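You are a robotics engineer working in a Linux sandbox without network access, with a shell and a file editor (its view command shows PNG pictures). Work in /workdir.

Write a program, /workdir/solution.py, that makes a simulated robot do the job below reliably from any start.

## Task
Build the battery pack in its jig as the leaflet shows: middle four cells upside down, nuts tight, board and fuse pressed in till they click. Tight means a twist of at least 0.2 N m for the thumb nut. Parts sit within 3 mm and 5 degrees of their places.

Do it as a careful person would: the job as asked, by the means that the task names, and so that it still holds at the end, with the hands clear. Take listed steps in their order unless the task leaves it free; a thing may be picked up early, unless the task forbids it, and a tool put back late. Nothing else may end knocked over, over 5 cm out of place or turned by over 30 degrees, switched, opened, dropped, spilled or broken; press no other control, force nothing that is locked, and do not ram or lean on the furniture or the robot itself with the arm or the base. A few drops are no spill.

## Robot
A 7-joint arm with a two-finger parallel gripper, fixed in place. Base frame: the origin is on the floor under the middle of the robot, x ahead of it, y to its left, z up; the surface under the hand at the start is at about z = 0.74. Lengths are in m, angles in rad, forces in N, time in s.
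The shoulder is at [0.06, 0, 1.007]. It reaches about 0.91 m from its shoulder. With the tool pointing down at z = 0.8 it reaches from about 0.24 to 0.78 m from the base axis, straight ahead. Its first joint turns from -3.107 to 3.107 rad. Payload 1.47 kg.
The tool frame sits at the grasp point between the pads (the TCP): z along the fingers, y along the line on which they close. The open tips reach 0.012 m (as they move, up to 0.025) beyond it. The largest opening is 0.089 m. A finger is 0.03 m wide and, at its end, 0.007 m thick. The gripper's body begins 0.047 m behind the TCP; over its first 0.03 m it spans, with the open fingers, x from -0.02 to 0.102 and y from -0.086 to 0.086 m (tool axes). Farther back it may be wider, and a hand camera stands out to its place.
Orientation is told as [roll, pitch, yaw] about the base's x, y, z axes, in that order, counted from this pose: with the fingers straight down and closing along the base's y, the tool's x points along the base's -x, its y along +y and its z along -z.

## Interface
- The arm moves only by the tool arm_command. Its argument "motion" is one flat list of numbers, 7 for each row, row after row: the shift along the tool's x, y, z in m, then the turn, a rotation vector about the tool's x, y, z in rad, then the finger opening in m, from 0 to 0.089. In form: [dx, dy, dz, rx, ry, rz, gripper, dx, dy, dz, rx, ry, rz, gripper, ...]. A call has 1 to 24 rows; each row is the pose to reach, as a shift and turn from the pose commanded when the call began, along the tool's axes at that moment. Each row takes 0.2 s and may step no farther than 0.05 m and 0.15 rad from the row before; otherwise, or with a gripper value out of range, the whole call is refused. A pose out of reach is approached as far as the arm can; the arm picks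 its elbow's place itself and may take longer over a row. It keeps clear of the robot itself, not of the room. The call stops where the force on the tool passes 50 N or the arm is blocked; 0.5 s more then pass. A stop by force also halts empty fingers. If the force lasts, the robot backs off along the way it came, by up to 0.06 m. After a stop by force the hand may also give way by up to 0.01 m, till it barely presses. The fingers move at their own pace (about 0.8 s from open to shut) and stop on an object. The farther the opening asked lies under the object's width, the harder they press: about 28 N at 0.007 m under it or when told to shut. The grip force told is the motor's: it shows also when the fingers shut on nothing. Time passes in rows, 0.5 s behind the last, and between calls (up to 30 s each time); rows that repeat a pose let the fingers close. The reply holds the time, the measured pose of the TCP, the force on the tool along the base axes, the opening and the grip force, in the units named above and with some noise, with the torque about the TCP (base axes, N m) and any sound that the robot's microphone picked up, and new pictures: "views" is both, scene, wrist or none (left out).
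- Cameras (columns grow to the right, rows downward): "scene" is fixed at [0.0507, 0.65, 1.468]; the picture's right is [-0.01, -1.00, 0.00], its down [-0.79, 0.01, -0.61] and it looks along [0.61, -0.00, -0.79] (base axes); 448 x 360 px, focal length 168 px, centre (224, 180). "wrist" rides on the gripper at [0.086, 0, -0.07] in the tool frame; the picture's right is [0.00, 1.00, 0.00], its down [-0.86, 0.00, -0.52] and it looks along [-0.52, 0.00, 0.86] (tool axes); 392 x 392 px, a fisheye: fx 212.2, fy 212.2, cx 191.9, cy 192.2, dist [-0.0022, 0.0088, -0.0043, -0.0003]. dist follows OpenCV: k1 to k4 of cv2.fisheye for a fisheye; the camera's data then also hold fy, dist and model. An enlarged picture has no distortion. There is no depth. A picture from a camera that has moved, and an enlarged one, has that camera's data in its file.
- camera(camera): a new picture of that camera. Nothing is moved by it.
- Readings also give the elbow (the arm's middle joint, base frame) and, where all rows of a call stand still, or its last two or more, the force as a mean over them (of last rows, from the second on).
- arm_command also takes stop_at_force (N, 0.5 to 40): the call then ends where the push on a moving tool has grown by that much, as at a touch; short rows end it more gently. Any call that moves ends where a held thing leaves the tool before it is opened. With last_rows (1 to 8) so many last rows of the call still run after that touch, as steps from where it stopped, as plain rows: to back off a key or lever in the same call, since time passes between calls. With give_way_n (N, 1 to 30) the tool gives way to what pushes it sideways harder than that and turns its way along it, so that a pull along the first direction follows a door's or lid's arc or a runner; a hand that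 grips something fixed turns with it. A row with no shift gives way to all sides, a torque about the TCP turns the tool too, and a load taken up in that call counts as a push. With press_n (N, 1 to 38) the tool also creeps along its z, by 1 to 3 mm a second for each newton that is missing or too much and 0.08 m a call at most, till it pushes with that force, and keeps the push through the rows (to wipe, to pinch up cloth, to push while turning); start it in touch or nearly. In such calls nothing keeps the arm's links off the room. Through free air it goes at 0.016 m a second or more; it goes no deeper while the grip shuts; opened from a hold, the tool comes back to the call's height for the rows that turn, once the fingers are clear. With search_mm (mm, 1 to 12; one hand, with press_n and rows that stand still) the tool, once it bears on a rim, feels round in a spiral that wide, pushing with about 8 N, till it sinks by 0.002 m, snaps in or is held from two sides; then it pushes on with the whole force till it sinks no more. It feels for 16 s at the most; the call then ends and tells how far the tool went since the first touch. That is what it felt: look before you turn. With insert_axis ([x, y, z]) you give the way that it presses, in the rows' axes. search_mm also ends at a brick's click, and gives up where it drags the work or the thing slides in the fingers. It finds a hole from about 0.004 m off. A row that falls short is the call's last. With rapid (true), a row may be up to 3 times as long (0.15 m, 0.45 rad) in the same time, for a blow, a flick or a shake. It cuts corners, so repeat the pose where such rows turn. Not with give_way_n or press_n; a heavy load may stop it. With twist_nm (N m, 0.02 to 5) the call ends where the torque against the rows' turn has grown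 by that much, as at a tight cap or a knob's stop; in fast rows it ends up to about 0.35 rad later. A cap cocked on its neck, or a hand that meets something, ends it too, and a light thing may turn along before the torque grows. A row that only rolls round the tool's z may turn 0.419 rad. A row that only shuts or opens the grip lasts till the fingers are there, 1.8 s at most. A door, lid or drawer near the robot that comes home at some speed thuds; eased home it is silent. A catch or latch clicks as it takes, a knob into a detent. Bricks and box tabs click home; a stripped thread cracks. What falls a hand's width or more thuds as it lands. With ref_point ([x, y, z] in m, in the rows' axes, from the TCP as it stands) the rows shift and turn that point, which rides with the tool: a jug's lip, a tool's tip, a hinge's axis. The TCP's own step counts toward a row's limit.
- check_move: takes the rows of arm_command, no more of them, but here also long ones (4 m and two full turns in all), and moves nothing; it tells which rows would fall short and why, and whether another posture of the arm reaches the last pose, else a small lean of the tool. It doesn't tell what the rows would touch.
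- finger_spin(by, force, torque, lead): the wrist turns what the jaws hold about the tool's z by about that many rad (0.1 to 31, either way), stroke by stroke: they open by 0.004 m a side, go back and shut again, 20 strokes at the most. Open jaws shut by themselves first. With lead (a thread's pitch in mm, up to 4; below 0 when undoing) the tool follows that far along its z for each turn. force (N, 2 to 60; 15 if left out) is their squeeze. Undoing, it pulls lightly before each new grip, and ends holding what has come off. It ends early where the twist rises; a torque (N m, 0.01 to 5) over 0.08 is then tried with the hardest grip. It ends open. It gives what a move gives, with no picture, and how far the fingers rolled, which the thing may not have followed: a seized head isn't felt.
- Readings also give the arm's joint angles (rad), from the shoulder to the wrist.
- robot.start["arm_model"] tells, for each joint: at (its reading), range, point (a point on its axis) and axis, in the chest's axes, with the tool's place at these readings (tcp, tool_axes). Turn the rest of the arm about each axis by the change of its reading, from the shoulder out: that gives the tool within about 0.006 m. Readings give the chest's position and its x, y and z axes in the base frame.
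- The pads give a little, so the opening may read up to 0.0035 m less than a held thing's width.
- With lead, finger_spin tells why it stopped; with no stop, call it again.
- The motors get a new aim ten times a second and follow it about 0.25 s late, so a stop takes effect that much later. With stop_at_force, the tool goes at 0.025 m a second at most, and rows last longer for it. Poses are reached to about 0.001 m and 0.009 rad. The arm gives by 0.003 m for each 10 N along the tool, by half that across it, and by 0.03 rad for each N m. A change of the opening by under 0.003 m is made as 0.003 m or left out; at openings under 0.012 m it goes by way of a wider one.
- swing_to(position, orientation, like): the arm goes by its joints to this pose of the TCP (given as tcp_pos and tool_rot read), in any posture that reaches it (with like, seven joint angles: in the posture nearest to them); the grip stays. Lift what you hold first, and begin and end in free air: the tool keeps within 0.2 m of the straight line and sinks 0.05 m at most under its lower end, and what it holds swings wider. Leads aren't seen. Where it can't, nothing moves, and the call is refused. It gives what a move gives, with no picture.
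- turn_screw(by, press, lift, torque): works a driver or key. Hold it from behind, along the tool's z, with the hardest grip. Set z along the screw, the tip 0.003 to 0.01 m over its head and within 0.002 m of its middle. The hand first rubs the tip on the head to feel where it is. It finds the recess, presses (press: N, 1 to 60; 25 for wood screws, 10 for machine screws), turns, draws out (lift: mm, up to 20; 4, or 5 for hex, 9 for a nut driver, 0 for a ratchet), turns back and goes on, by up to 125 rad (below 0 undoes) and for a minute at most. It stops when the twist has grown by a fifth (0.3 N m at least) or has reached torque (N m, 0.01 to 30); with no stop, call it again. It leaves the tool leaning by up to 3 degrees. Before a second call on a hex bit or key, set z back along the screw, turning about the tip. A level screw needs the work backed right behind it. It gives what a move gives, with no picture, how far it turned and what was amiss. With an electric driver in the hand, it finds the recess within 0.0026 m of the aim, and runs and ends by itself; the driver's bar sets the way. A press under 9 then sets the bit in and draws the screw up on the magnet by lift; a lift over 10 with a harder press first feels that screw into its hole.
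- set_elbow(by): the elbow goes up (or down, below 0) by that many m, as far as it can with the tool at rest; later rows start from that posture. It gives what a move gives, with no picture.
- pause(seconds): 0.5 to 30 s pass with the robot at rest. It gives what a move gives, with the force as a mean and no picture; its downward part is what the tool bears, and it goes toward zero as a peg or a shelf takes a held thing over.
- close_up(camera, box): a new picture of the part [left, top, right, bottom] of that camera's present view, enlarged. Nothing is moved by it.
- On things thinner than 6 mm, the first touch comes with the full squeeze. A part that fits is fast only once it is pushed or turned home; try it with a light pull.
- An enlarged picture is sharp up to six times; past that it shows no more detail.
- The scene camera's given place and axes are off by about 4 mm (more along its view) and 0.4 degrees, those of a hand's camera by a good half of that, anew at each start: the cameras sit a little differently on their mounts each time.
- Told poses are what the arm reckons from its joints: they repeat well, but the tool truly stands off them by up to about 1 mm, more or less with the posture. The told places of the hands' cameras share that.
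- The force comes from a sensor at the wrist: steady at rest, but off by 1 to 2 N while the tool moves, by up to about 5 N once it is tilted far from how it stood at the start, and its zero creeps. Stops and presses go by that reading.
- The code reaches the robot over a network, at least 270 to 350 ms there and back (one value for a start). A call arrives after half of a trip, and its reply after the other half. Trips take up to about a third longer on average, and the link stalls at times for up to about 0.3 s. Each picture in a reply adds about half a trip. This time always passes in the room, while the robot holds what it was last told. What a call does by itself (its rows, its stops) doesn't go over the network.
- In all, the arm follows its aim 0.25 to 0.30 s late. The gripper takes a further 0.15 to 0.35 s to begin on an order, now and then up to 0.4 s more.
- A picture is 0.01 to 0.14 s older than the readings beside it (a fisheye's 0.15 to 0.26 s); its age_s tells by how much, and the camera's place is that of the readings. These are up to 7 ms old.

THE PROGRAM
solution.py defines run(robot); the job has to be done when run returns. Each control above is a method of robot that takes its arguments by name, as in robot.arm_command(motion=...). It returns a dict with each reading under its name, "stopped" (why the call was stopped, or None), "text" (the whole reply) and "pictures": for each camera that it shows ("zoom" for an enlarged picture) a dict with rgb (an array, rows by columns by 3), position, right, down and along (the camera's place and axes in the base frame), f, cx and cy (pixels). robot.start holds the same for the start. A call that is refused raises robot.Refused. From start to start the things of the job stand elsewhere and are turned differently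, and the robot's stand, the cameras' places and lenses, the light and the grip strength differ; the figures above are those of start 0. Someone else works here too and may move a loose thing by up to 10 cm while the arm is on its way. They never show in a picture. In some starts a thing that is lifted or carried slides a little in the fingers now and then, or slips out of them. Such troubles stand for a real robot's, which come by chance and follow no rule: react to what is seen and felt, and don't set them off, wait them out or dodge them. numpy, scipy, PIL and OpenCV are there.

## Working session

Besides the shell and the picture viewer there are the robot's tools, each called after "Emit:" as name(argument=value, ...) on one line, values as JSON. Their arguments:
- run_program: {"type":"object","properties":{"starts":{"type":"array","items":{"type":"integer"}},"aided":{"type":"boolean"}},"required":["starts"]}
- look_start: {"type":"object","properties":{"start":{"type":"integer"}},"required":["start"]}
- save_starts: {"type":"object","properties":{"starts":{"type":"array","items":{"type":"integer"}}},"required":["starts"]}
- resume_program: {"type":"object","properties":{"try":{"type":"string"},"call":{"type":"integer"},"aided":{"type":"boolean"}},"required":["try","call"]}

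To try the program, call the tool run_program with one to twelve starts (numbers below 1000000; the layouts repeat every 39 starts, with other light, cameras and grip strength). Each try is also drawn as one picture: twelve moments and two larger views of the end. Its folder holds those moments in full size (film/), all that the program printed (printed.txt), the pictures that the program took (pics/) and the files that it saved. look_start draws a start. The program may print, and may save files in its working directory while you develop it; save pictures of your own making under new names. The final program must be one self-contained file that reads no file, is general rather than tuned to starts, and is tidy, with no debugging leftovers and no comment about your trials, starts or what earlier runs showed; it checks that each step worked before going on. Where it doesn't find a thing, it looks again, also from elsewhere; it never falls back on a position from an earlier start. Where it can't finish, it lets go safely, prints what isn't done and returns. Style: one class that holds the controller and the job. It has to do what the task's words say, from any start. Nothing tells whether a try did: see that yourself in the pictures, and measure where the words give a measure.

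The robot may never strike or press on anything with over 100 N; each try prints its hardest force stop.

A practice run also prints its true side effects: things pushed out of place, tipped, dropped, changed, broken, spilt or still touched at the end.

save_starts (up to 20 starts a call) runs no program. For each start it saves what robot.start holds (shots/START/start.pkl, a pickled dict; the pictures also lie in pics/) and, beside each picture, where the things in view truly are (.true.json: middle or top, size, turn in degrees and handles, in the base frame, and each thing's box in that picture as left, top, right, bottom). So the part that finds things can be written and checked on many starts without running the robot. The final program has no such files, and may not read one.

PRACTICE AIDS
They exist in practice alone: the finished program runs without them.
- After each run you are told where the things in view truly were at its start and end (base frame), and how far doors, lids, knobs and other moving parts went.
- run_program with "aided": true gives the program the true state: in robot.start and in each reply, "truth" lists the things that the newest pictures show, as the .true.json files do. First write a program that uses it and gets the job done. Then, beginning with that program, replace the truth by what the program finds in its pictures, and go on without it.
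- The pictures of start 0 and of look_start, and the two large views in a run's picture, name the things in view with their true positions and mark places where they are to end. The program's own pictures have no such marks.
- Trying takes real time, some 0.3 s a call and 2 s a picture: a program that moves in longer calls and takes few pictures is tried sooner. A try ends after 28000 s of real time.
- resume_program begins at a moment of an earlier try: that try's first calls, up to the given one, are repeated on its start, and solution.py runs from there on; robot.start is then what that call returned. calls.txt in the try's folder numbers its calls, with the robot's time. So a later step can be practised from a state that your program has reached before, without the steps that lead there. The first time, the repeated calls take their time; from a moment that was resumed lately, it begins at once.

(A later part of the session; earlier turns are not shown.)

View /workdir/pics/a.png

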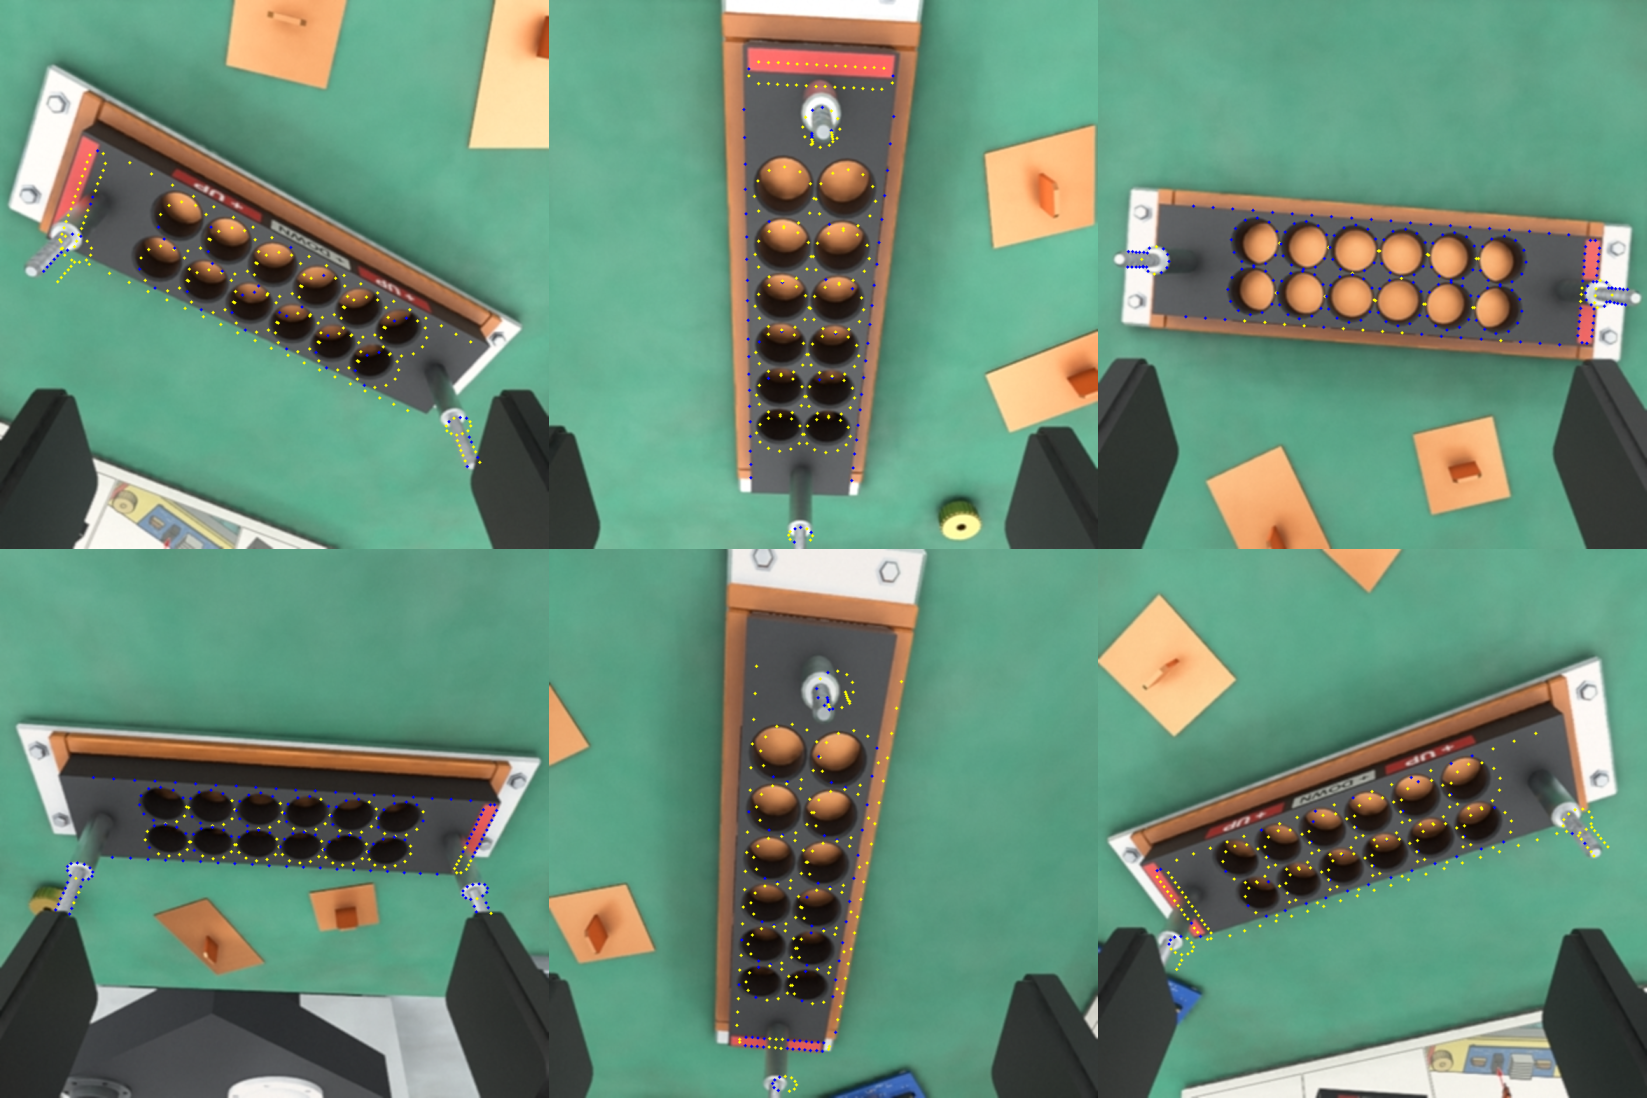

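```bash
cd /workdir; wc -l src/*; cat src/1_geom.py src/2_parts.py
```

```text
  231 src/1_geom.py
  261 src/2_parts.py
  247 src/3_vision.py
  241 src/4_arm.py
  233 src/5_see.py
  432 src/6_job.py
  114 src/9_dev.py
 1759 total
"""Builds the battery pack in its jig, in the order of the leaflet.

The parts are found by colour in the wrist camera's pictures and then measured by fitting their
edges. Poses are 4 x 4 matrices in the base frame. A part's frame has z up as the part sits in the
pack, x towards the pack's red end and its origin in the middle of its foot.
"""
from contextlib import suppress
from functools import lru_cache
from itertools import product
from types import SimpleNamespace

import cv2
import numpy as np
from numpy.linalg import inv, norm
from scipy.spatial.transform import Rotation

MM = 0.001
TABLE = 0.74
OPEN = 0.089
FINGERS_DOWN = np.diag([-1.0, 1.0, -1.0])
STRAIGHT_ELBOW = 0.4


# ---------------------------------------------------------------- geometry

def twist(v):
    """The pose that shifts by v[:3] and turns by the rotation vector v[3:]."""
    T = np.eye(4)
    T[:3, :3] = cv2.Rodrigues(np.array(v[3:], float))[0]
    T[:3, 3] = v[:3]
    return T


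def untwist(T):
    return np.r_[T[:3, 3], Rotation.from_matrix(T[:3, :3]).as_rotvec()]


def pose(x=0.0, y=0.0, z=0.0, yaw=0.0):
    return twist([x, y, z, 0, 0, yaw])


def pitch(degrees):
    return twist([0, 0, 0, 0, np.radians(degrees), 0])


def raised(T, by):
    return pose(z=by) @ T


def apply(T, points):
    return np.asarray(points) @ T[:3, :3].T + T[:3, 3]


def wrap(angle):
    return (angle + np.pi) % (2 * np.pi) - np.pi


def yaw_of(T):
    """The way that a frame's x points, told by its y, which stays level when it is tilted."""
    return np.arctan2(-T[0, 1], T[1, 1])


def upright(T):
    return abs(T[2, 2]) > 0.9


def angle_between(A, B):
    return np.arccos(np.clip(((A[:3, :3] * B[:3, :3]).sum() - 1) / 2, -1, 1))


def apart(A, B):
    return norm(A[:2, 3] - B[:2, 3])


def tool_pose(x, y, z, heading, tilt=0.0):
    """Fingers down and the camera towards heading; a tilt (degrees) lifts the camera's side."""
    return pose(x, y, z, heading + np.pi) @ pitch(180 + tilt)


def heading_of(tool):
    return wrap(yaw_of(tool) + np.pi)


def turns(count):
    return np.arange(count) * 2 * np.pi / count


def grid(xs, ys, zs):
    return np.array(list(product(xs, ys, zs)), float) * MM


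def box(x0, x1, y0, y1, z0, z1, rounding=0.0):
    """A solid, given in mm: its middle, half sizes and the radius of its upright edges, in m."""
    low, high = np.array([x0, y0, z0]) * MM, np.array([x1, y1, z1]) * MM
    return (low + high) / 2, (high - low) / 2, rounding * MM


def distance_to(solid, points):
    middle, half, rounding = solid
    q = np.abs(points - middle) - half
    x, y, z = q[:, 0] + rounding, q[:, 1] + rounding, q[:, 2]
    side = np.hypot(np.maximum(x, 0), np.maximum(y, 0)) + np.minimum(np.maximum(x, y), 0) - rounding
    return np.hypot(np.maximum(side, 0), np.maximum(z, 0)) + np.minimum(np.maximum(side, z), 0)


def hides(solid, eye, points):
    """Which of the points the solid hides from the eye."""
    middle, half, rounding = solid
    half = half - np.array([rounding, rounding, 0]) * 0.15
    way = points - eye + 1e-12
    a, b = (middle - half - eye) / way, (middle + half - eye) / way
    enter, leave = np.minimum(a, b).max(-1), np.maximum(a, b).min(-1)
    return (enter < leave) & (enter > 0) & (enter < 1 - MM / norm(way, axis=-1))


def skin(solid, spacing):
    """Points spread over a solid's faces."""
    middle, half, _ = solid
    axes = [np.linspace(-h, h, int(np.ceil(2 * h / spacing)) + 1) for h in half]
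    points = np.stack(np.meshgrid(*axes), -1).reshape(-1, 3)
    return points[(np.abs(points) > half - 1e-9).any(1)] + middle


# ---------------------------------------------------------------- the hand

def tip_of(gap):
    """How far the fingertips, which swing on links, reach beyond the TCP at this opening."""
    return np.sqrt(0.055 ** 2 - (gap / 2 - 0.009) ** 2) - 0.030


def hand_solids(gap):
    """The fingers (first four), their links and the gripper's body, in the tool frame."""
    h, t = gap / 2 / MM, tip_of(gap) / MM
    solids = []
    for width, thick, z0, z1 in ((15, 7, t - 18, t), (16, 11, t - 40, t - 18),
                                 (18, 24, t - 58, t - 40), (20, 42, -77, t - 58)):
        solids += [box(-width, width, h, h + thick, z0, z1), box(-width, width, -h - thick, -h, z0, z1)]
    return solids + [box(-22, 22, -50, 50, -77, -42), box(-38, 38, -55, 55, -170, -52)]


@lru_cache(maxsize=None)
def hand_skin(gap):
    """Points on the fingers, and points on the rest of the hand, its camera and the wrist."""
    solids = hand_solids(gap)
    rest = [skin(s, 0.011) for s in solids[4:-1]]
    rest += [skin(s, 0.016) for s in (solids[-1], box(55, 104, -28, 28, -120, -55))]
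    rest += [skin(box(-45, 45, -45, 45, -210, -170), 0.03), skin(box(-62, 62, -70, 70, -300, -210), 0.04)]
    return np.vstack([skin(s, 0.004) for s in solids[:4]]), np.vstack(rest)


def top_grasps(width, height, alongs=(0,), headings=(0, np.pi), leans=((0, 0),), frame=np.eye(4), deep=10):
    """Grasps from above, with the fingers' lowest point at this height in a frame of the part (mm).

    A grasp is the tool's pose in the part's frame and the width between the pads. A lean is a tilt
    and a roll, in degrees. The pads' lowest mm, by deep, are centred on the place along the frame's x.
    """
    grasps, tip = [], tip_of(width * MM) / MM
    for (tilt, roll), along, heading in product(leans, alongs, headings):
        tool = tool_pose(0, 0, 0, heading, tilt) @ twist([0, 0, 0, np.radians(roll), 0, 0])
        pad = apply(tool, grid(range(-15, 16), [0], tip - np.arange(20)))
        middle = pad[pad[:, 2] < pad[:, 2].min() + deep * MM].mean(0)
        lowest = apply(tool, grid((-15, 15), (-width / 2, width / 2), [tip]))[:, 2].min()
        shift = np.array([along, 0, height]) * MM - [*middle[:2], lowest]
        grasps.append(SimpleNamespace(tool=frame @ pose(*shift) @ tool, width=width * MM))
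    return grasps


def slant_grasp(width, tilt, height, depth, frame=np.eye(4)):
    """A grasp by one corner of the fingers, which allows a quarter turn between lying and standing.

    With the part LYING, the tool has this tilt, and the corner is its lowest point: at this height
    on the part's z axis and by depth below it (mm).
    """
    tool = tool_pose(0, 0, 0, np.pi if tilt > 0 else 0, tilt)
    corner = apply(tool, [-np.sign(tilt) * 0.015, 0, tip_of(width * MM)])
    shift = np.array([height, 0, -depth]) * MM - corner
    return SimpleNamespace(tool=frame @ inv(LYING) @ pose(*shift) @ tool, width=width * MM)


def fingertips_at(point, heading, tilt=0):
    """The tool's pose at which the shut fingers' lowest edge is at this point."""
    tool = tool_pose(0, 0, 0, heading, tilt)
    return pose(*point - apply(tool, [-np.sign(tilt) * 0.015, 0, tip_of(0)])) @ tool


LYING = pitch(90)


# ---------------------------------------------------------------- the arm

def arm_of(start):
    """The arm's joints and its tool, in the base frame, at the readings of the arm's model."""
    model, chest, tool = start["arm_model"], pose(*start["chest position"]), np.eye(4)
    chest[:3, :3] = Rotation.from_matrix(np.transpose(start["chest axes"])).as_matrix()
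    tool[:3, :3], tool[:3, 3] = Rotation.from_matrix(np.transpose(model["tool_axes"])).as_matrix(), model["tcp"]
    return SimpleNamespace(at=np.array(model["at"]), range=np.array(model["range"]), tool=chest @ tool,
                           points=apply(chest, model["point"]), axes=model["axis"] @ chest[:3, :3].T)


def forward(arm, joints):
    """The tool's pose at these joint angles, and a point and the direction of each joint's axis."""
    T, points, axes = np.eye(4), [], []
    for point, axis, angle in zip(arm.points, arm.axes, joints - arm.at):
        points.append(apply(T, point))
        axes.append(T[:3, :3] @ axis)
        step = twist([0, 0, 0, *axis * angle])
        step[:3, 3] = point - step[:3, :3] @ point
        T = T @ step
    return T @ arm.tool, np.array(points), np.array(axes)


def posture(arm, tool):
    """Joint angles for a pose, elbow up and well within the joints' ranges; None if there are none."""
    wrist = apply(tool, [0, 0, -0.25]) - arm.points[1]
    if norm(wrist) > 0.74 or norm(wrist[:2]) < 0.2:
        return None
    azimuth = np.arctan2(wrist[1], wrist[0])
    joints = np.array([azimuth, 0.1, 0, 1.9, 0, 1.1, wrap(azimuth - heading_of(tool))])
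    for round_ in range(40):
        reached, points, axes = forward(arm, joints)
        error = np.r_[tool[:3, 3] - reached[:3, 3], 0.3 * untwist(tool @ inv(reached))[3:]]
        J = np.r_[np.cross(axes, reached[:3, 3] - points).T, 0.3 * axes.T]
        solve = J.T @ inv(J @ J.T + 1e-4 * np.eye(6))
        ease = -joints * [0, 0, 0.5, 0, 0.1, 0, 0] * (round_ < 25)
        step = solve @ (error - J @ ease) + ease
        joints += step * min(1, 0.4 / (np.abs(step).max() + 1e-9))
        joints[6] = wrap(joints[6])
        if np.abs(step).max() < 0.003:
            break
    within = (joints > arm.range[:, 0] + 0.15).all() and (joints < arm.range[:, 1] - 0.15).all()
    return joints if norm(error) < MM and within and joints[3] > STRAIGHT_ELBOW + 0.25 else None

# ---------------------------------------------------------------- the parts
#
# A part has marks (points, with the colours that they show) to find it by, and edges to measure it
# by. An edge point is a row: place, tangent, outward direction and the colour step that is expected
# from outside to inside (ANY where it isn't known). All sizes here are in mm.

MAT, GREY, DARK, RED, ORANGE, YELLOW, BLUE, TEAL, OTHER = (1 << k for k in range(9))
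ANY = np.zeros(3)
BRIGHTER = np.ones(3) / 3
REDDER = np.array([1.0, -0.6, -0.4])
BLUER = np.array([0.0, -1.0, 1.0])
PALER = np.array([0.0, 0.4, 0.6])

POCKETS = [(x, y) for x in np.arange(-62.5, 63, 25) for y in (12.5, -12.5)]
STUDS = (-96, 96)


def but(colours):
    return 511 & ~colours


def circle(radius, z, count=8):
    return np.c_[radius * np.cos(turns(count)), radius * np.sin(turns(count)), np.full(count, z)] * MM


def border(hx, hy, z, nx, ny):
    return np.vstack([grid(np.linspace(-hx, hx, nx), (-hy, hy), [z]),
                      grid((-hx, hx), np.linspace(-hy, hy, ny + 2)[1:-1], [z])])


def edge_rows(points, tangent, outward, step):
    return np.hstack([np.broadcast_to(v, points.shape) for v in (points * MM, tangent, outward, step)])


def line(a, b, outward, step, count):
    a, b = np.array(a, float), np.array(b, float)
    points = a + np.outer(np.arange(1, count + 1) / (count + 1), b - a)
    return edge_rows(points, (b - a) / norm(b - a), outward, step)


def ring(x, y, z, radius, step, count=16):
    out = circle(1 / MM, 0, count)
    return edge_rows(out * radius + [x, y, z], np.cross([0, 0, 1], out), out, step)


def rect(x0, x1, y0, y1, z, step, nx, ny):
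    return np.vstack([line((x0, y0, z), (x1, y0, z), (0, -1, 0), step, nx),
                      line((x0, y1, z), (x1, y1, z), (0, 1, 0), step, nx),
                      line((x0, y0, z), (x0, y1, z), (-1, 0, 0), step, ny),
                      line((x1, y0, z), (x1, y1, z), (1, 0, 0), step, ny)])


def outline(low, high, eye, step, counts):
    """The edges of a block that stand against the background; counts for those along x, y and z."""
    ends, rows = np.array([low, high], float), [np.zeros((0, 12))]
    for k in np.nonzero(counts)[0]:
        i, j = (k + 1) % 3, (k + 2) % 3
        for si, sj in ((0, 0), (0, 1), (1, 0), (1, 1)):
            a, b, out = ends[0].copy(), ends[1].copy(), np.zeros(3)
            a[i] = b[i] = ends[si, i]
            a[j] = b[j] = ends[sj, j]
            out[i], out[j] = 2 * si - 1, 2 * sj - 1
            if ((eye - a)[i] * out[i] > 0) != ((eye - a)[j] * out[j] > 0):
                rows.append(line(a, b, out, step, counts[k]))
    return np.vstack(rows)


def flanks(x, y, z0, z1, radius, eye, step, count):
    """The two lines along which an upright cylinder stands against the background."""
    way = eye[:2] - [x, y]
    if norm(way) < 1.5 * radius:
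        return np.zeros((0, 12))
    angles = np.arctan2(way[1], way[0]) + np.array([-1, 1]) * np.arccos(radius / norm(way))
    outs = np.c_[np.cos(angles), np.sin(angles), [0, 0]]
    return np.vstack([line(o * radius + [x, y, z0], o * radius + [x, y, z1], o, step, count) for o in outs])


def facing(rows, eye):
    return rows[((eye * MM - rows[:, :3]) * rows[:, 6:9]).sum(1) > 0]


def jig_edges(eye):
    rows = [rect(104, 111, -26, 26, 25.8, REDDER, 2, 14)]
    rows += [ring(x, y, 25.8, 12.1, -BRIGHTER, 12) for x, y in POCKETS]
    for k, x in zip((-1, 1), STUDS):
        rows += [flanks(x, 0, 68, 90, 2.9, eye, ANY, 6), ring(x, 0, 62.8, 5.9, ANY, 12),
                 line((-105, 28 * k, 25.8), (105, 28 * k, 25.8), (0, k, 0), ANY, 20)]
    return rows


def cell_end(z, plus):
    if plus:
        return [ring(0, 0, z, 9.55, REDDER, 24), ring(0, 0, z, 4.3, PALER, 12)]
    return [ring(0, 0, z, 7.2, BRIGHTER, 24)]


def cell_edges(eye):
    band = facing(ring(0, 0, 9.65, 10.45, PALER, 20), eye)
    band[:, 6:9] = 0, 0, -1
    rows = [flanks(0, 0, 2, 68, 10.45, eye, ANY, 14), band]
    for z, plus, seen in ((69.6, True, eye[2] > 80), (0.4, False, eye[2] < -10)):
        rows += cell_end(z, plus) if seen else [facing(ring(0, 0, z, 10.3, ANY, 24), eye)]
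    return rows


def upper_edges(eye):
    return [outline((-112, -28, 0), (112, 28, 14), eye, ANY, (24, 8, 0)),
            rect(104, 111, -26, 26, 14, REDDER, 2, 12),
            rect(-75, 23.8, -25, 25, 14, ANY, 10, 8), rect(26.2, 75, -25, 25, 14, ANY, 5, 8),
            *[ring(x, 0, 14, 3.55, ANY, 10) for x in STUDS]]


def strip_edges(eye, half):
    rows = [rect(-half, half, -23.9, 23.9, 1.4, REDDER, int(half / 2), 12)]
    if abs(eye[1]) > 0.1 * eye[2]:
        y = np.sign(eye[1])
        rows += [line((-5.5, y, 20), (5.5, y, 20), (0, 0, 1), -BRIGHTER, 8),
                 line((8 * y, y, 4), (8 * y, y, 17), (y, 0, 0), -BRIGHTER, 6),
                 line((-8 * y, y, 4), (-8 * y, y, 17), (-y, 0, 0), -BRIGHTER, 6)]
    return rows


def lid_edges(eye):
    return [outline((-112, -28, 0), (112, 28, 5), eye, ANY, (24, 8, 0)),
            rect(105, 111, -26, 26, 5, np.array([0, -1, 0]), 2, 12),
            *[rect(x - 9.6, x + 9.6, -2.6, 2.6, 5, ANY, 6, 2) for x in (-25, 50)],
            *[ring(x, 0, 5, 3.55, ANY, 10) for x in STUDS]]


def nut_edges(eye):
    return [ring(0, 0, 15, 12.1, ANY, 28), ring(0, 0, 15, 3.35, ANY, 14)]


def board_edges(eye):
    rows = [outline((-52, -22, 4), (52, 22, 5.6), eye, BLUER, (22, 10, 0))]
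    rows += [line((-23, 13.1 * k, 18.8), (1, 13.1 * k, 18.8), (0, k, 0), BRIGHTER, 6) for k in (-1, 1)]
    rows += [rect(x - 8, x + 8, y - 0.8, y + 0.8, 10.8, np.array([1, 0, -0.3]), 4, 1)
             for x in (-37.5, 37.5) for y in (-3.5, 3.5)]
    return rows


def fuse_edges(eye):
    body = outline((-1.95, -9.15, 6.6), (1.95, 9.15, 14), eye, REDDER, (0, 10 * (eye[2] > 6), 4))
    head = outline((-2.7, -9.4, 16.7), (2.7, 9.4, 18.9), eye, REDDER, (0, 6, 0))
    rows = [body[body[:, 8] <= 0], head[head[:, 8] > 0]]
    for y in (-4.6, 4.6):
        blade = outline((-0.3, y - 2.65, 0), (0.3, y + 2.65, 6.5), eye, ANY, (0, 5, 3))
        blade = blade[blade[:, 8] <= 0]
        rows.append(blade[~hides(box(-2.1, 2.1, -9.3, 9.3, 6.5, 19), eye * MM, blade[:, :3])])
    return rows


def leaflet_edges(eye):
    return [line((-215, 0, 2), (215, 0, 2), (0, -1, 0), BRIGHTER, 30),
            *[line((215 * k, 0, 2), (215 * k, 70, 133), (k, 0, 0), BRIGHTER, 10) for k in (-1, 1)]]


def part(name, edges, solids, marks, symmetry=1, rest=np.eye(4), grasps=(), rough=(), sure=0.74):
    """A kind of thing, resting in one way.

    symmetry is the number of equal turns about its z (0 where it is round), and rest its pose over
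    the surface. Its grasps serve to put it into the pack, the rough ones only to move it about.
    It counts as seen where its marks agree with a picture by a share of sure.
    """
    points = np.vstack([skin(solid, 0.011) for solid in solids])
    return SimpleNamespace(name=name, edges=edges, solids=solids, marks=marks, symmetry=symmetry, rest=rest,
                           grasps=list(grasps), rough=list(rough), sure=sure, skin=points,
                           corners=np.array(list(product(*zip(points.min(0), points.max(0))))))


def strip(name, half):
    return part(name, lambda eye: strip_edges(eye, half),
                [box(-half, half, -24, 24, 0, 1.5), box(-8, 8, -1, 1, 0, 20)],
                [(border(half - 4, 20, 1.5, int(half / 5), 3), ORANGE),
                 (grid((-half - 4, half + 4), (-16, -8, 0, 8, 16), [1.5]), but(ORANGE)),
                 (grid(np.linspace(6 - half, half - 6, 6), (-28, 28), [1.5]), but(ORANGE))], 2,
                grasps=top_grasps(2, 7, leans=TILTS),
                rough=top_grasps(2, 5, leans=FAR) + top_grasps(16, 4, leans=TILTS + FAR, frame=CROSSWISE))


def cell(name, marks, **more):
    return part(name, cell_edges, [box(-10.5, 10.5, -10.5, 10.5, 0, 70, 10.5)], marks, 0, **more)


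TILTS = [(tilt, 0) for tilt in (0, 10, -10, 20, -20, 30)]
FAR = [(38, 0), (46, 0), (54, 0)]
ROLLS = [(tilt, roll) for roll in (4, -4, 8, -8) for tilt in (0, 12, -12, 24)]
CROSSWISE = pose(yaw=np.pi / 2)
UPSIDE_DOWN = pose(z=0.07, yaw=np.pi) @ pitch(180)
CELL_LYING = pose(z=0.0105) @ LYING @ pose(z=-0.035)
FUSE_LYING = pose(z=0.0022) @ pitch(87.5) @ pose(z=-0.012)
BAND = grid([-9], (-5.5, -2, 2, 5.5), (3, 6.5))
PLUS_END = [slant_grasp(21, tilt, 61, 7) for tilt in (60, 50, 65)]
MINUS_END = [slant_grasp(21, tilt, 61, 7, UPSIDE_DOWN) for tilt in (60, 50, 65)]

LEAFLET = part("leaflet", leaflet_edges,
               [box(-218, 218, 0.53 * z - 1, 160, z, z + 30) for z in range(0, 270, 30)],
               [(grid(np.linspace(-190, 190, 9), [4], [8]), GREY),
                (np.vstack([grid((-207, 207), [0.53 * z], [z]) for z in (15, 35, 55, 75)]), GREY),
                (grid(np.linspace(-200, 200, 11), [-14], [0]), MAT),
                (np.vstack([grid((-230, 230), [0.53 * z - 4], [z]) for z in (5, 20, 35)]), MAT)])
JIG = part("jig", jig_edges,
           [box(-140, 140, -40, 40, -8, 5), box(-120, 120, -37, 37, 0, 12), box(-112, 112, -28, 28, 0, 26),
            *[box(x - 6, x + 6, -6, 6, 0, 63, 6) for x in STUDS],
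            *[box(x - 3, x + 3, -3, 3, 0, 93, 3) for x in STUDS]],
           [(grid([107.5], (-20, -14, 14, 20), [26]), RED),
            (grid((-104, -84, 84), (-20, -14, 14, 20), [26]), DARK),
            (grid((-132, 132), (-14, -7, 7, 14), [0]), GREY | YELLOW),
            (grid((-90, -45, 0, 45, 90), (-56, 56), [5]), but(DARK))], rest=pose(z=0.008), sure=0.6)
TRAY = part("tray", lambda eye: [outline((-87, -66, 0), (87, 66, 21), eye, BRIGHTER, (20, 16, 0))],
            [box(-87, 87, -66, 66, 0, 21)],
            [(border(82, 61, 21, 7, 4), GREY | TEAL | RED), (grid((-42, 0, 42), (-21, 21), [21]), but(MAT)),
             (grid((-98, 98), (-40, -20, 0, 20, 40), [10]), but(GREY)),
             (grid((-60, -30, 0, 30, 60), (-77, 77), [10]), but(GREY))], 2, sure=0.7)
REST = part("lid rest", lambda eye: [outline((-90, -20, -18), (150, 20, 0), eye, BRIGHTER, (24, 6, 0))],
            [box(-90, 150, -20, 20, -18, 0), box(115, 150, -20, 20, 0, 8)],
            [(grid(np.linspace(-84, 144, 12), (-14, 0, 14), [0]), GREY),
             (grid(np.linspace(-80, 140, 8), (-26, 26), [-5]), but(GREY)),
             (grid((-98, 158), (-10, 0, 10), [-5]), but(GREY))], rest=pose(z=0.018))
CELL = cell("cell", [(circle(6.5, 70), RED), (circle(13.5, 70), but(RED)), (grid([0], [0], (20, 35, 50)), but(MAT))],
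            grasps=top_grasps(21, 59, headings=[0]) + top_grasps(21, 56, headings=[0], leans=TILTS[1::2]),
            rough=top_grasps(21, 52, headings=[0], leans=FAR), sure=0.9)
LYING_CELL = cell("lying cell", [(grid([-9], (-5, 0, 5), (63, 59, 13)), TEAL), (BAND, DARK),
                                 (grid([-10], [0], np.linspace(20, 52, 5)), TEAL | DARK | GREY),
                                 (np.vstack([grid([0], (-15, 15), (6, 20, 35, 50, 64)), grid([0], (-4, 4), (-9, 79))]),
                                  but(TEAL))],
                  rest=CELL_LYING, rough=top_grasps(21, 3, leans=TILTS + ROLLS, frame=inv(CELL_LYING)))
UPPER = part("upper cell holder", upper_edges, [box(-112, 112, -28, 28, 0, 14)],
             [(grid([107.5], (-20, -10, 0, 10, 20), [14]), RED),
              (grid((-106, -85, 85), (-21, -12, 12, 21), [14]), GREY),
              (grid((-50, -25, 0, 50), [0], [9]), GREY), (border(121, 37, 7, 8, 2), but(GREY))],
             grasps=top_grasps(56, 2, (0, 20, -20, 40, -40), leans=TILTS[:3] + ROLLS),
             rough=top_grasps(56, 2, (60, -60), leans=TILTS))
LID = part("clamp lid", lid_edges, [box(-112, 112, -28, 28, 0, 5)],
           [(grid([108], (-20, -10, 0, 10, 20), [5]), RED | ORANGE),
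            (grid(np.linspace(-106, 96, 8), (-21, 21), [5]), YELLOW), (border(119, 35, 3, 8, 2), but(YELLOW))],
           grasps=top_grasps(56, -3, (0, 20, -20, 40, -40)) + top_grasps(56, 0.8, (0, 20, -20))
           + top_grasps(56, -6, (0, 30, -30), leans=TILTS[1:3] + ROLLS))
BOARD = part("circuit board", board_edges,
             [box(-52, 52, -22, 22, 0, 5.6), box(-23, 1, -13.1, 13.1, 0, 18.8), box(11, 21, -12, 12, 0, 14.8)],
             [(np.vstack([grid((-47, -36, 36, 47), (-17, 17), [5.6]), grid((-48, 48), (-10, 10), [5.6])]), BLUE),
              (grid((-19, -11, -3), (-9, 0, 9), [17]), GREY), (grid([16], (-8, -3, 3, 8), [14.8]), DARK),
              (border(57, 27, 4, 6, 2), but(BLUE))],
             grasps=top_grasps(26.2, 8, [-11], leans=TILTS),
             rough=top_grasps(26.2, 7.5, [-11], leans=FAR + ROLLS)
             + [grasp for along, heading in ((-10, 0), (10, np.pi))
                for grasp in top_grasps(44, 7.5, [along], [heading], FAR[1:], pose(-0.001) @ CROSSWISE)])
LONG_STRIP, SHORT_STRIP = strip("long copper strip", 48.2), strip("short copper strip", 23.2)
NUT = part("thumb nut", nut_edges, [box(-13, 13, -13, 13, 0, 15, 13)],
           [(circle(8.5, 15, 10), YELLOW), (circle(17, 15, 10), but(YELLOW | GREY))], 0,
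           grasps=top_grasps(26, 4, headings=[0]), rough=top_grasps(26, 2, headings=[0], leans=TILTS[1:] + FAR))
FUSE = part("fuse", fuse_edges, [box(-2.8, 2.8, -9.6, 9.6, 6.5, 19), box(-0.4, 0.4, -7.3, 7.3, 0, 6.5)],
            [(grid([-2], (-6.5, 0, 6.5), (9, 12.5, 16.5)), ORANGE), (grid([0], (-4.6, 4.6), (1.8, 3.6)), GREY),
             (grid([0], (-14, 14), (9, 12.5, 16)), but(ORANGE | RED)), (grid([0], (-5, 5), (1.5, 24)), but(ORANGE | RED))],
            2, FUSE_LYING, [slant_grasp(19, tilt, 13.5, 1.3) for tilt in (62, 57)],
            top_grasps(19, 0.8, (1, 9, -7), leans=TILTS[:1], frame=inv(FUSE_LYING))
            + top_grasps(19, 0.8, [1], leans=TILTS[1:] + FAR, frame=inv(FUSE_LYING), deep=4), sure=0.9)

# Things are sought in this order: what may hide or carry another comes first.
SOUGHT = [LEAFLET, JIG, TRAY, CELL, UPPER, LID, REST, BOARD, LYING_CELL, LONG_STRIP, SHORT_STRIP, NUT, FUSE]
```

```bash
cd /workdir; cat src/3_vision.py
```

```text
# ---------------------------------------------------------------- pictures

MAT_COLOUR = np.array([76, 130, 102]) / 255
PLAN_REACH = 0.42


def camera_pose(picture):
    T = np.eye(4)
    T[:3, :3] = Rotation.from_matrix(np.c_[picture["right"], picture["down"], picture["along"]]).as_matrix()
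    T[:3, 3] = picture["position"]
    return T


def make_view(picture, camera):
    return SimpleNamespace(image=picture["rgb"].astype(np.float32) / 255, camera=camera, blockers=[],
                           f=np.array([picture["f"], picture.get("fy", picture["f"])]),
                           centre=np.array([picture["cx"], picture["cy"]]) - 0.5,
                           dist=picture["dist"] if picture.get("model") == "fisheye" else None)


def bent(dist, angle):
    return np.polyval([*dist[::-1], 1], angle ** 2)


def project(view, points):
    p = (points - view.camera[:3, 3]) @ view.camera[:3, :3]
    if view.dist is None:
        return view.centre + view.f * p[..., :2] / np.maximum(p[..., 2:], 1e-6)
    radius = norm(p[..., :2], axis=-1, keepdims=True) + 1e-12
    angle = np.arctan2(radius, p[..., 2:])
    return view.centre + view.f * p[..., :2] / radius * angle * bent(view.dist, np.minimum(angle, 1.3))


def rays(view, pixels):
    """Unit rays through these pixels, in the camera's axes."""
    xy = (pixels - view.centre) / view.f
    radius = norm(xy, axis=-1, keepdims=True) + 1e-12
    angle = np.arctan(radius) if view.dist is None else radius / bent(view.dist, radius / bent(view.dist, radius))
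    return np.concatenate([xy / radius * np.sin(angle), np.cos(angle)], -1)


def in_picture(view, points):
    pixels = project(view, points)
    inside = (pixels > 4).all(-1) & (pixels < np.array(view.image.shape[1::-1]) - 5).all(-1)
    return inside if view.dist is None else inside & (norm(pixels - view.centre, axis=-1) < 1.0 * view.f[0])


def in_sight(view, points, owner=None):
    """Which points are in the picture and hidden by nothing that is known, but for their owner."""
    seen = in_picture(view, points)
    for thing, T, solids in view.blockers:
        if thing is not owner or thing is None:
            back = inv(T)
            eye, local = apply(back, view.camera[:3, 3]), apply(back, points)
            for solid in solids:
                seen &= ~hides(solid, eye, local)
    return seen


def steep(view, points, slope):
    """Which points lie no farther aside of the camera than this many times their depth under it."""
    way = points - view.camera[:3, 3]
    return norm(way[:, :2], axis=1) < -way[:, 2] * slope


def colours_of(image):
    """The colour class of each pixel, with the green mat as the standard for cast and exposure."""
    r, g, b = np.moveaxis(image, -1, 0)
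    green = (g > 1.3 * r) & (g > 1.08 * b) & (g > 0.2)
    if green.sum() > 2000:
        image = image * (MAT_COLOUR / np.median(image[green], 0)).astype(np.float32)
    hue, strength, value = np.moveaxis(cv2.cvtColor(image, cv2.COLOR_RGB2HSV), -1, 0)
    classes = np.array([RED, ORANGE, YELLOW, OTHER, MAT, TEAL, BLUE, OTHER, RED], np.uint16)
    colours = classes[np.digitize(hue, [11, 36, 70, 115, 170, 203, 250, 330])]
    colours[strength < 0.23] = GREY
    colours[(value < 0.2) | ((value < 0.38) & (strength < 0.3))] = DARK
    return colours


def shows(view, points, colours):
    """The share of these points that show one of these colours."""
    pixels = project(view, points)[None].astype(np.float32)
    return (cv2.remap(colours_of(view.image), pixels, None, cv2.INTER_NEAREST) & colours > 0).mean()


def plan_of(view, hidden):
    """The picture's colours laid out on the table's plane, a mm to a pixel; 0 where nothing shows."""
    steps = np.arange(-PLAN_REACH, PLAN_REACH, MM)
    x, y = np.meshgrid(steps + view.camera[0, 3], steps + view.camera[1, 3], indexing="ij")
    pixels = project(view, np.stack([x, y, np.full_like(x, TABLE)], -1)).astype(np.float32)
    shown = cv2.remap((~hidden).astype(np.uint8), pixels, None, cv2.INTER_NEAREST) > 0
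    image = cv2.remap(cv2.GaussianBlur(view.image, (0, 0), 0.5), pixels, None, cv2.INTER_LINEAR)
    colours = colours_of(image * shown[..., None]) * shown
    colours[[0, -1]] = colours[:, [0, -1]] = 0
    return colours


def on_plan(view, places, heights):
    """The plan's colours for points at these places (x + iy) and heights."""
    eye, last = view.camera[:3, 3], len(view.plan) - 1
    scale = (eye[2] - TABLE) / np.maximum(eye[2] - heights, 0.01) / MM
    at = (places - eye[0] - 1j * eye[1]) * scale + (PLAN_REACH / MM + 0.5) * (1 + 1j)
    return view.plan[np.clip(at.real, 0, last).astype(int), np.clip(at.imag, 0, last).astype(int)]


def match(view, points, colours, spots, yaws):
    """The share of these marks that show their colours, for each spot and yaw."""
    places = (points[:, 0] + 1j * points[:, 1]) * np.exp(1j * yaws)[:, None] + spots @ [[1], [1j]]
    shown = on_plan(view, places, points[:, 2])
    return ((shown & colours) > 0).sum(1) / np.maximum((shown > 0).sum(1), 0.75 * len(points))


def candidates(view, part, height, least):
    """Poses, best first, at which the marks of a part resting at this height agree with the view."""
    rest, symmetry = raised(part.rest, height), part.symmetry if upright(part.rest) else 1
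    marks = [(apply(rest, points), colours) for points, colours in part.marks]
    (anchor, *_), colour = marks[0]
    size = max(norm(points[:, :2], axis=1).max() for points, _ in marks)
    stride = int(np.clip(size / 0.012, 2, 6))
    area = (view.plan & colour > 0).astype(np.uint8)
    if size > 0.03:
        area -= cv2.erode(area, np.ones((19, 19), np.uint8))
    eye = view.camera[:3, 3]
    seeds = np.argwhere(area[::stride, ::stride]) * stride * MM - PLAN_REACH
    seeds = seeds * (eye[2] - anchor[2]) / (eye[2] - TABLE) + eye[:2]
    count = int(np.clip(size / 0.0012, 24, 120)) // symmetry if symmetry else 1
    yaws = np.repeat(turns(count) / max(symmetry, 1), len(seeds))
    arm = (anchor[0] + 1j * anchor[1]) * np.exp(1j * yaws)
    spots, score = np.tile(seeds, (count, 1)) - np.c_[arm.real, arm.imag], np.ones(len(yaws))
    for group in marks:
        score = score * match(view, *group, spots, yaws)
        spots, yaws, score = spots[score > least], yaws[score > least], score[score > least]
    found = []
    while len(score) and len(found) < 20:
        best = score.argmax()
        near = norm(spots - spots[best], axis=1) < max(0.5 * size, 0.012)
        turn = wrap((yaws - yaws[best]) * symmetry) / max(symmetry, 1)
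        alike = near & (score > 0.85 * score[best]) & (np.abs(turn) < 0.4)
        found.append((score[best], pose(*spots[alike].mean(0), 0, yaws[best] + turn[alike].mean()) @ rest))
        spots, yaws, score = spots[~near], yaws[~near], score[~near]
    return found


def trace(view, thing, T, reach):
    """Seeks a thing's edges in a view, within reach (m) of where the pose T puts them.

    Gives the edge points that are in sight, for each the normal (camera axes) of the plane of sight
    through the edge that was found, and whether one was found.
    """
    eye = view.camera[:3, 3]
    rows = np.vstack(thing.part.edges(apply(inv(T), eye) / MM))
    rows = rows[in_sight(view, apply(T, rows[:, :3]), thing)]
    if not len(rows):
        return rows[:, :3], rows[:, :3], np.zeros(0, bool)
    points = apply(T, rows[:, :3])
    pixels = project(view, points)
    along = project(view, points + 1e-4 * rows[:, 3:6] @ T[:3, :3].T) - pixels
    along /= norm(along, axis=1, keepdims=True) + 1e-12
    across = along[:, ::-1] * [1, -1]
    outward = project(view, points + 1e-4 * rows[:, 6:9] @ T[:3, :3].T) - pixels
    across *= np.where((outward * across).sum(1, keepdims=True) < 0, -1, 1)
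    reach = max(1.5, reach * view.f[0] / norm(points - eye, axis=1).mean())
    offsets = np.arange(-reach - 1.5, reach + 1.6, 0.5)
    at = pixels[:, None] + offsets[:, None] * across[:, None]
    profile = sum(cv2.remap(view.image, (at + k * along[:, None]).astype(np.float32), None, cv2.INTER_CUBIC)
                  for k in (-1, 0, 1)) / 3
    step, offsets = profile[:, :-4] - profile[:, 4:], offsets[3:-3]
    step = np.where(rows[:, 9:].any(1)[:, None], (step * rows[:, None, 9:]).sum(2), norm(step, axis=2) / 1.7)
    before, here, after = step[:, :-2], step[:, 1:-1], step[:, 2:]
    peaks = here * (here >= before) * (here > after)
    best = np.arange(len(rows)), (peaks * np.exp(-0.5 * (offsets / reach) ** 2)).argmax(1)
    bend = np.minimum(before[best] - 2 * here[best] + after[best], -1e-6)
    hit = pixels + (offsets[best[1]] + np.clip((before[best] - after[best]) / bend, -1, 1) / 4)[:, None] * across
    normals = np.cross(rays(view, hit - along), rays(view, hit + along))
    return rows[:, :3], normals / (norm(normals, axis=1, keepdims=True) + 1e-12), peaks[best] > 0.035


def misses(view, T, points, normals):
    """By how many pixels points miss their planes of sight, and how a twist of the base frame about
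    its origin changes that."""
    points, normals = apply(T, points), normals @ view.camera[:3, :3].T
    way = points - view.camera[:3, 3]
    scale = view.f[0] / norm(way, axis=1)
    return (way * normals).sum(1) * scale, points, normals * scale[:, None]


def slopes(frame, points, normals):
    """The change of the misses with a twist of the points in this frame."""
    return np.c_[normals @ frame[:3, :3], np.cross(points - frame[:3, 3], normals) @ frame[:3, :3]]


def weights(view, miss, found, points, reach):
    width = np.maximum(0.6, 0.35 * reach * view.f[0] / norm(points - view.camera[:3, 3], axis=1))
    return found / (1 + (miss / width) ** 2) ** 2 / width ** 2


def fit(views, thing, T, slack, reach=0.004, frame=None):
    """Fits a thing's edges to views, from the pose T on. Gives the pose and the share of edges met.

    slack tells how far it may shift and turn on each axis of the frame (else: level, at the thing).
    """
    frame = pose(*T[:3, 3]) if frame is None else frame
    stiffness, change = 1 / np.maximum(slack, 1e-7) ** 2, np.zeros(6)
    start = inv(frame) @ T
    for reach in np.geomspace(reach, 0.0005, 4):
        traces = [trace(view, thing, T, reach) for view in views]
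        for _ in range(4):
            normal, pull, met = np.diag(stiffness), -stiffness * change, []
            for view, (local, normals, found) in zip(views, traces):
                miss, points, normals = misses(view, T, local, normals)
                J = slopes(frame @ pose(*change[:3]), points, normals)
                w = weights(view, miss, found, points, reach) * min(1, 12 / max(len(miss), 1))
                normal, pull = normal + J.T @ (J * w[:, None]), pull - J.T @ (w * miss)
                met += list(found & (np.abs(miss) < 0.6 + view.f[0] / 1000))
            change = change + np.linalg.solve(normal, pull)
            T = frame @ twist(change) @ start
    return T, sum(met) / max(len(met), 15)


def fit_mount(views, jig):
    """Fits the jig's pose and the error of the camera's mount to views from several sides.

    Each view also gets a small error of its own, as the arm doesn't stand quite where it reckons.
    """
    told, T, error = [view.camera for view in views], jig.pose, np.zeros((len(views) + 1, 6))
    slack = np.r_[[0.01] * 3, 1e-7, 1e-7, 0.05, [0.0015] * 3, [0.003] * 3,
                  np.tile([0.0002] * 3 + [0.0003] * 3, len(views))]
    for reach in (0.004, 0.003, 0.002, 0.001, 0.0006, 0.0005):
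        traces = [trace(view, jig, T, reach) for view in views]
        for _ in range(4):
            normal, pull, met = np.diag(1 / slack ** 2), -np.r_[np.zeros(6), error.ravel()] / slack ** 2, []
            for k, (view, (local, normals, found)) in enumerate(zip(views, traces)):
                miss, points, normals = misses(view, T, local, normals)
                J = np.zeros((len(miss), len(slack)))
                J[:, :6] = slopes(T, points, normals)
                J[:, 6:12] = J[:, 12 + 6 * k:18 + 6 * k] = -slopes(view.camera, points, normals)
                w = weights(view, miss, found, points, reach)
                normal, pull = normal + J.T @ (J * w[:, None]), pull - J.T @ (w * miss)
                met += list(found & (np.abs(miss) < 1))
            change = np.linalg.solve(normal, pull)
            T, error = T @ twist(change[:6]), error + change[6:].reshape(-1, 6)
            for view, camera, own in zip(views, told, error[1:]):
                view.camera = camera @ twist(error[0] + own)
    print('mount', (error[0] * 1000).round(2), 'own', np.abs(error[1:] * 1000).max(0).round(2))  #DBG
    return T, twist(error[0]), np.mean(met)
```

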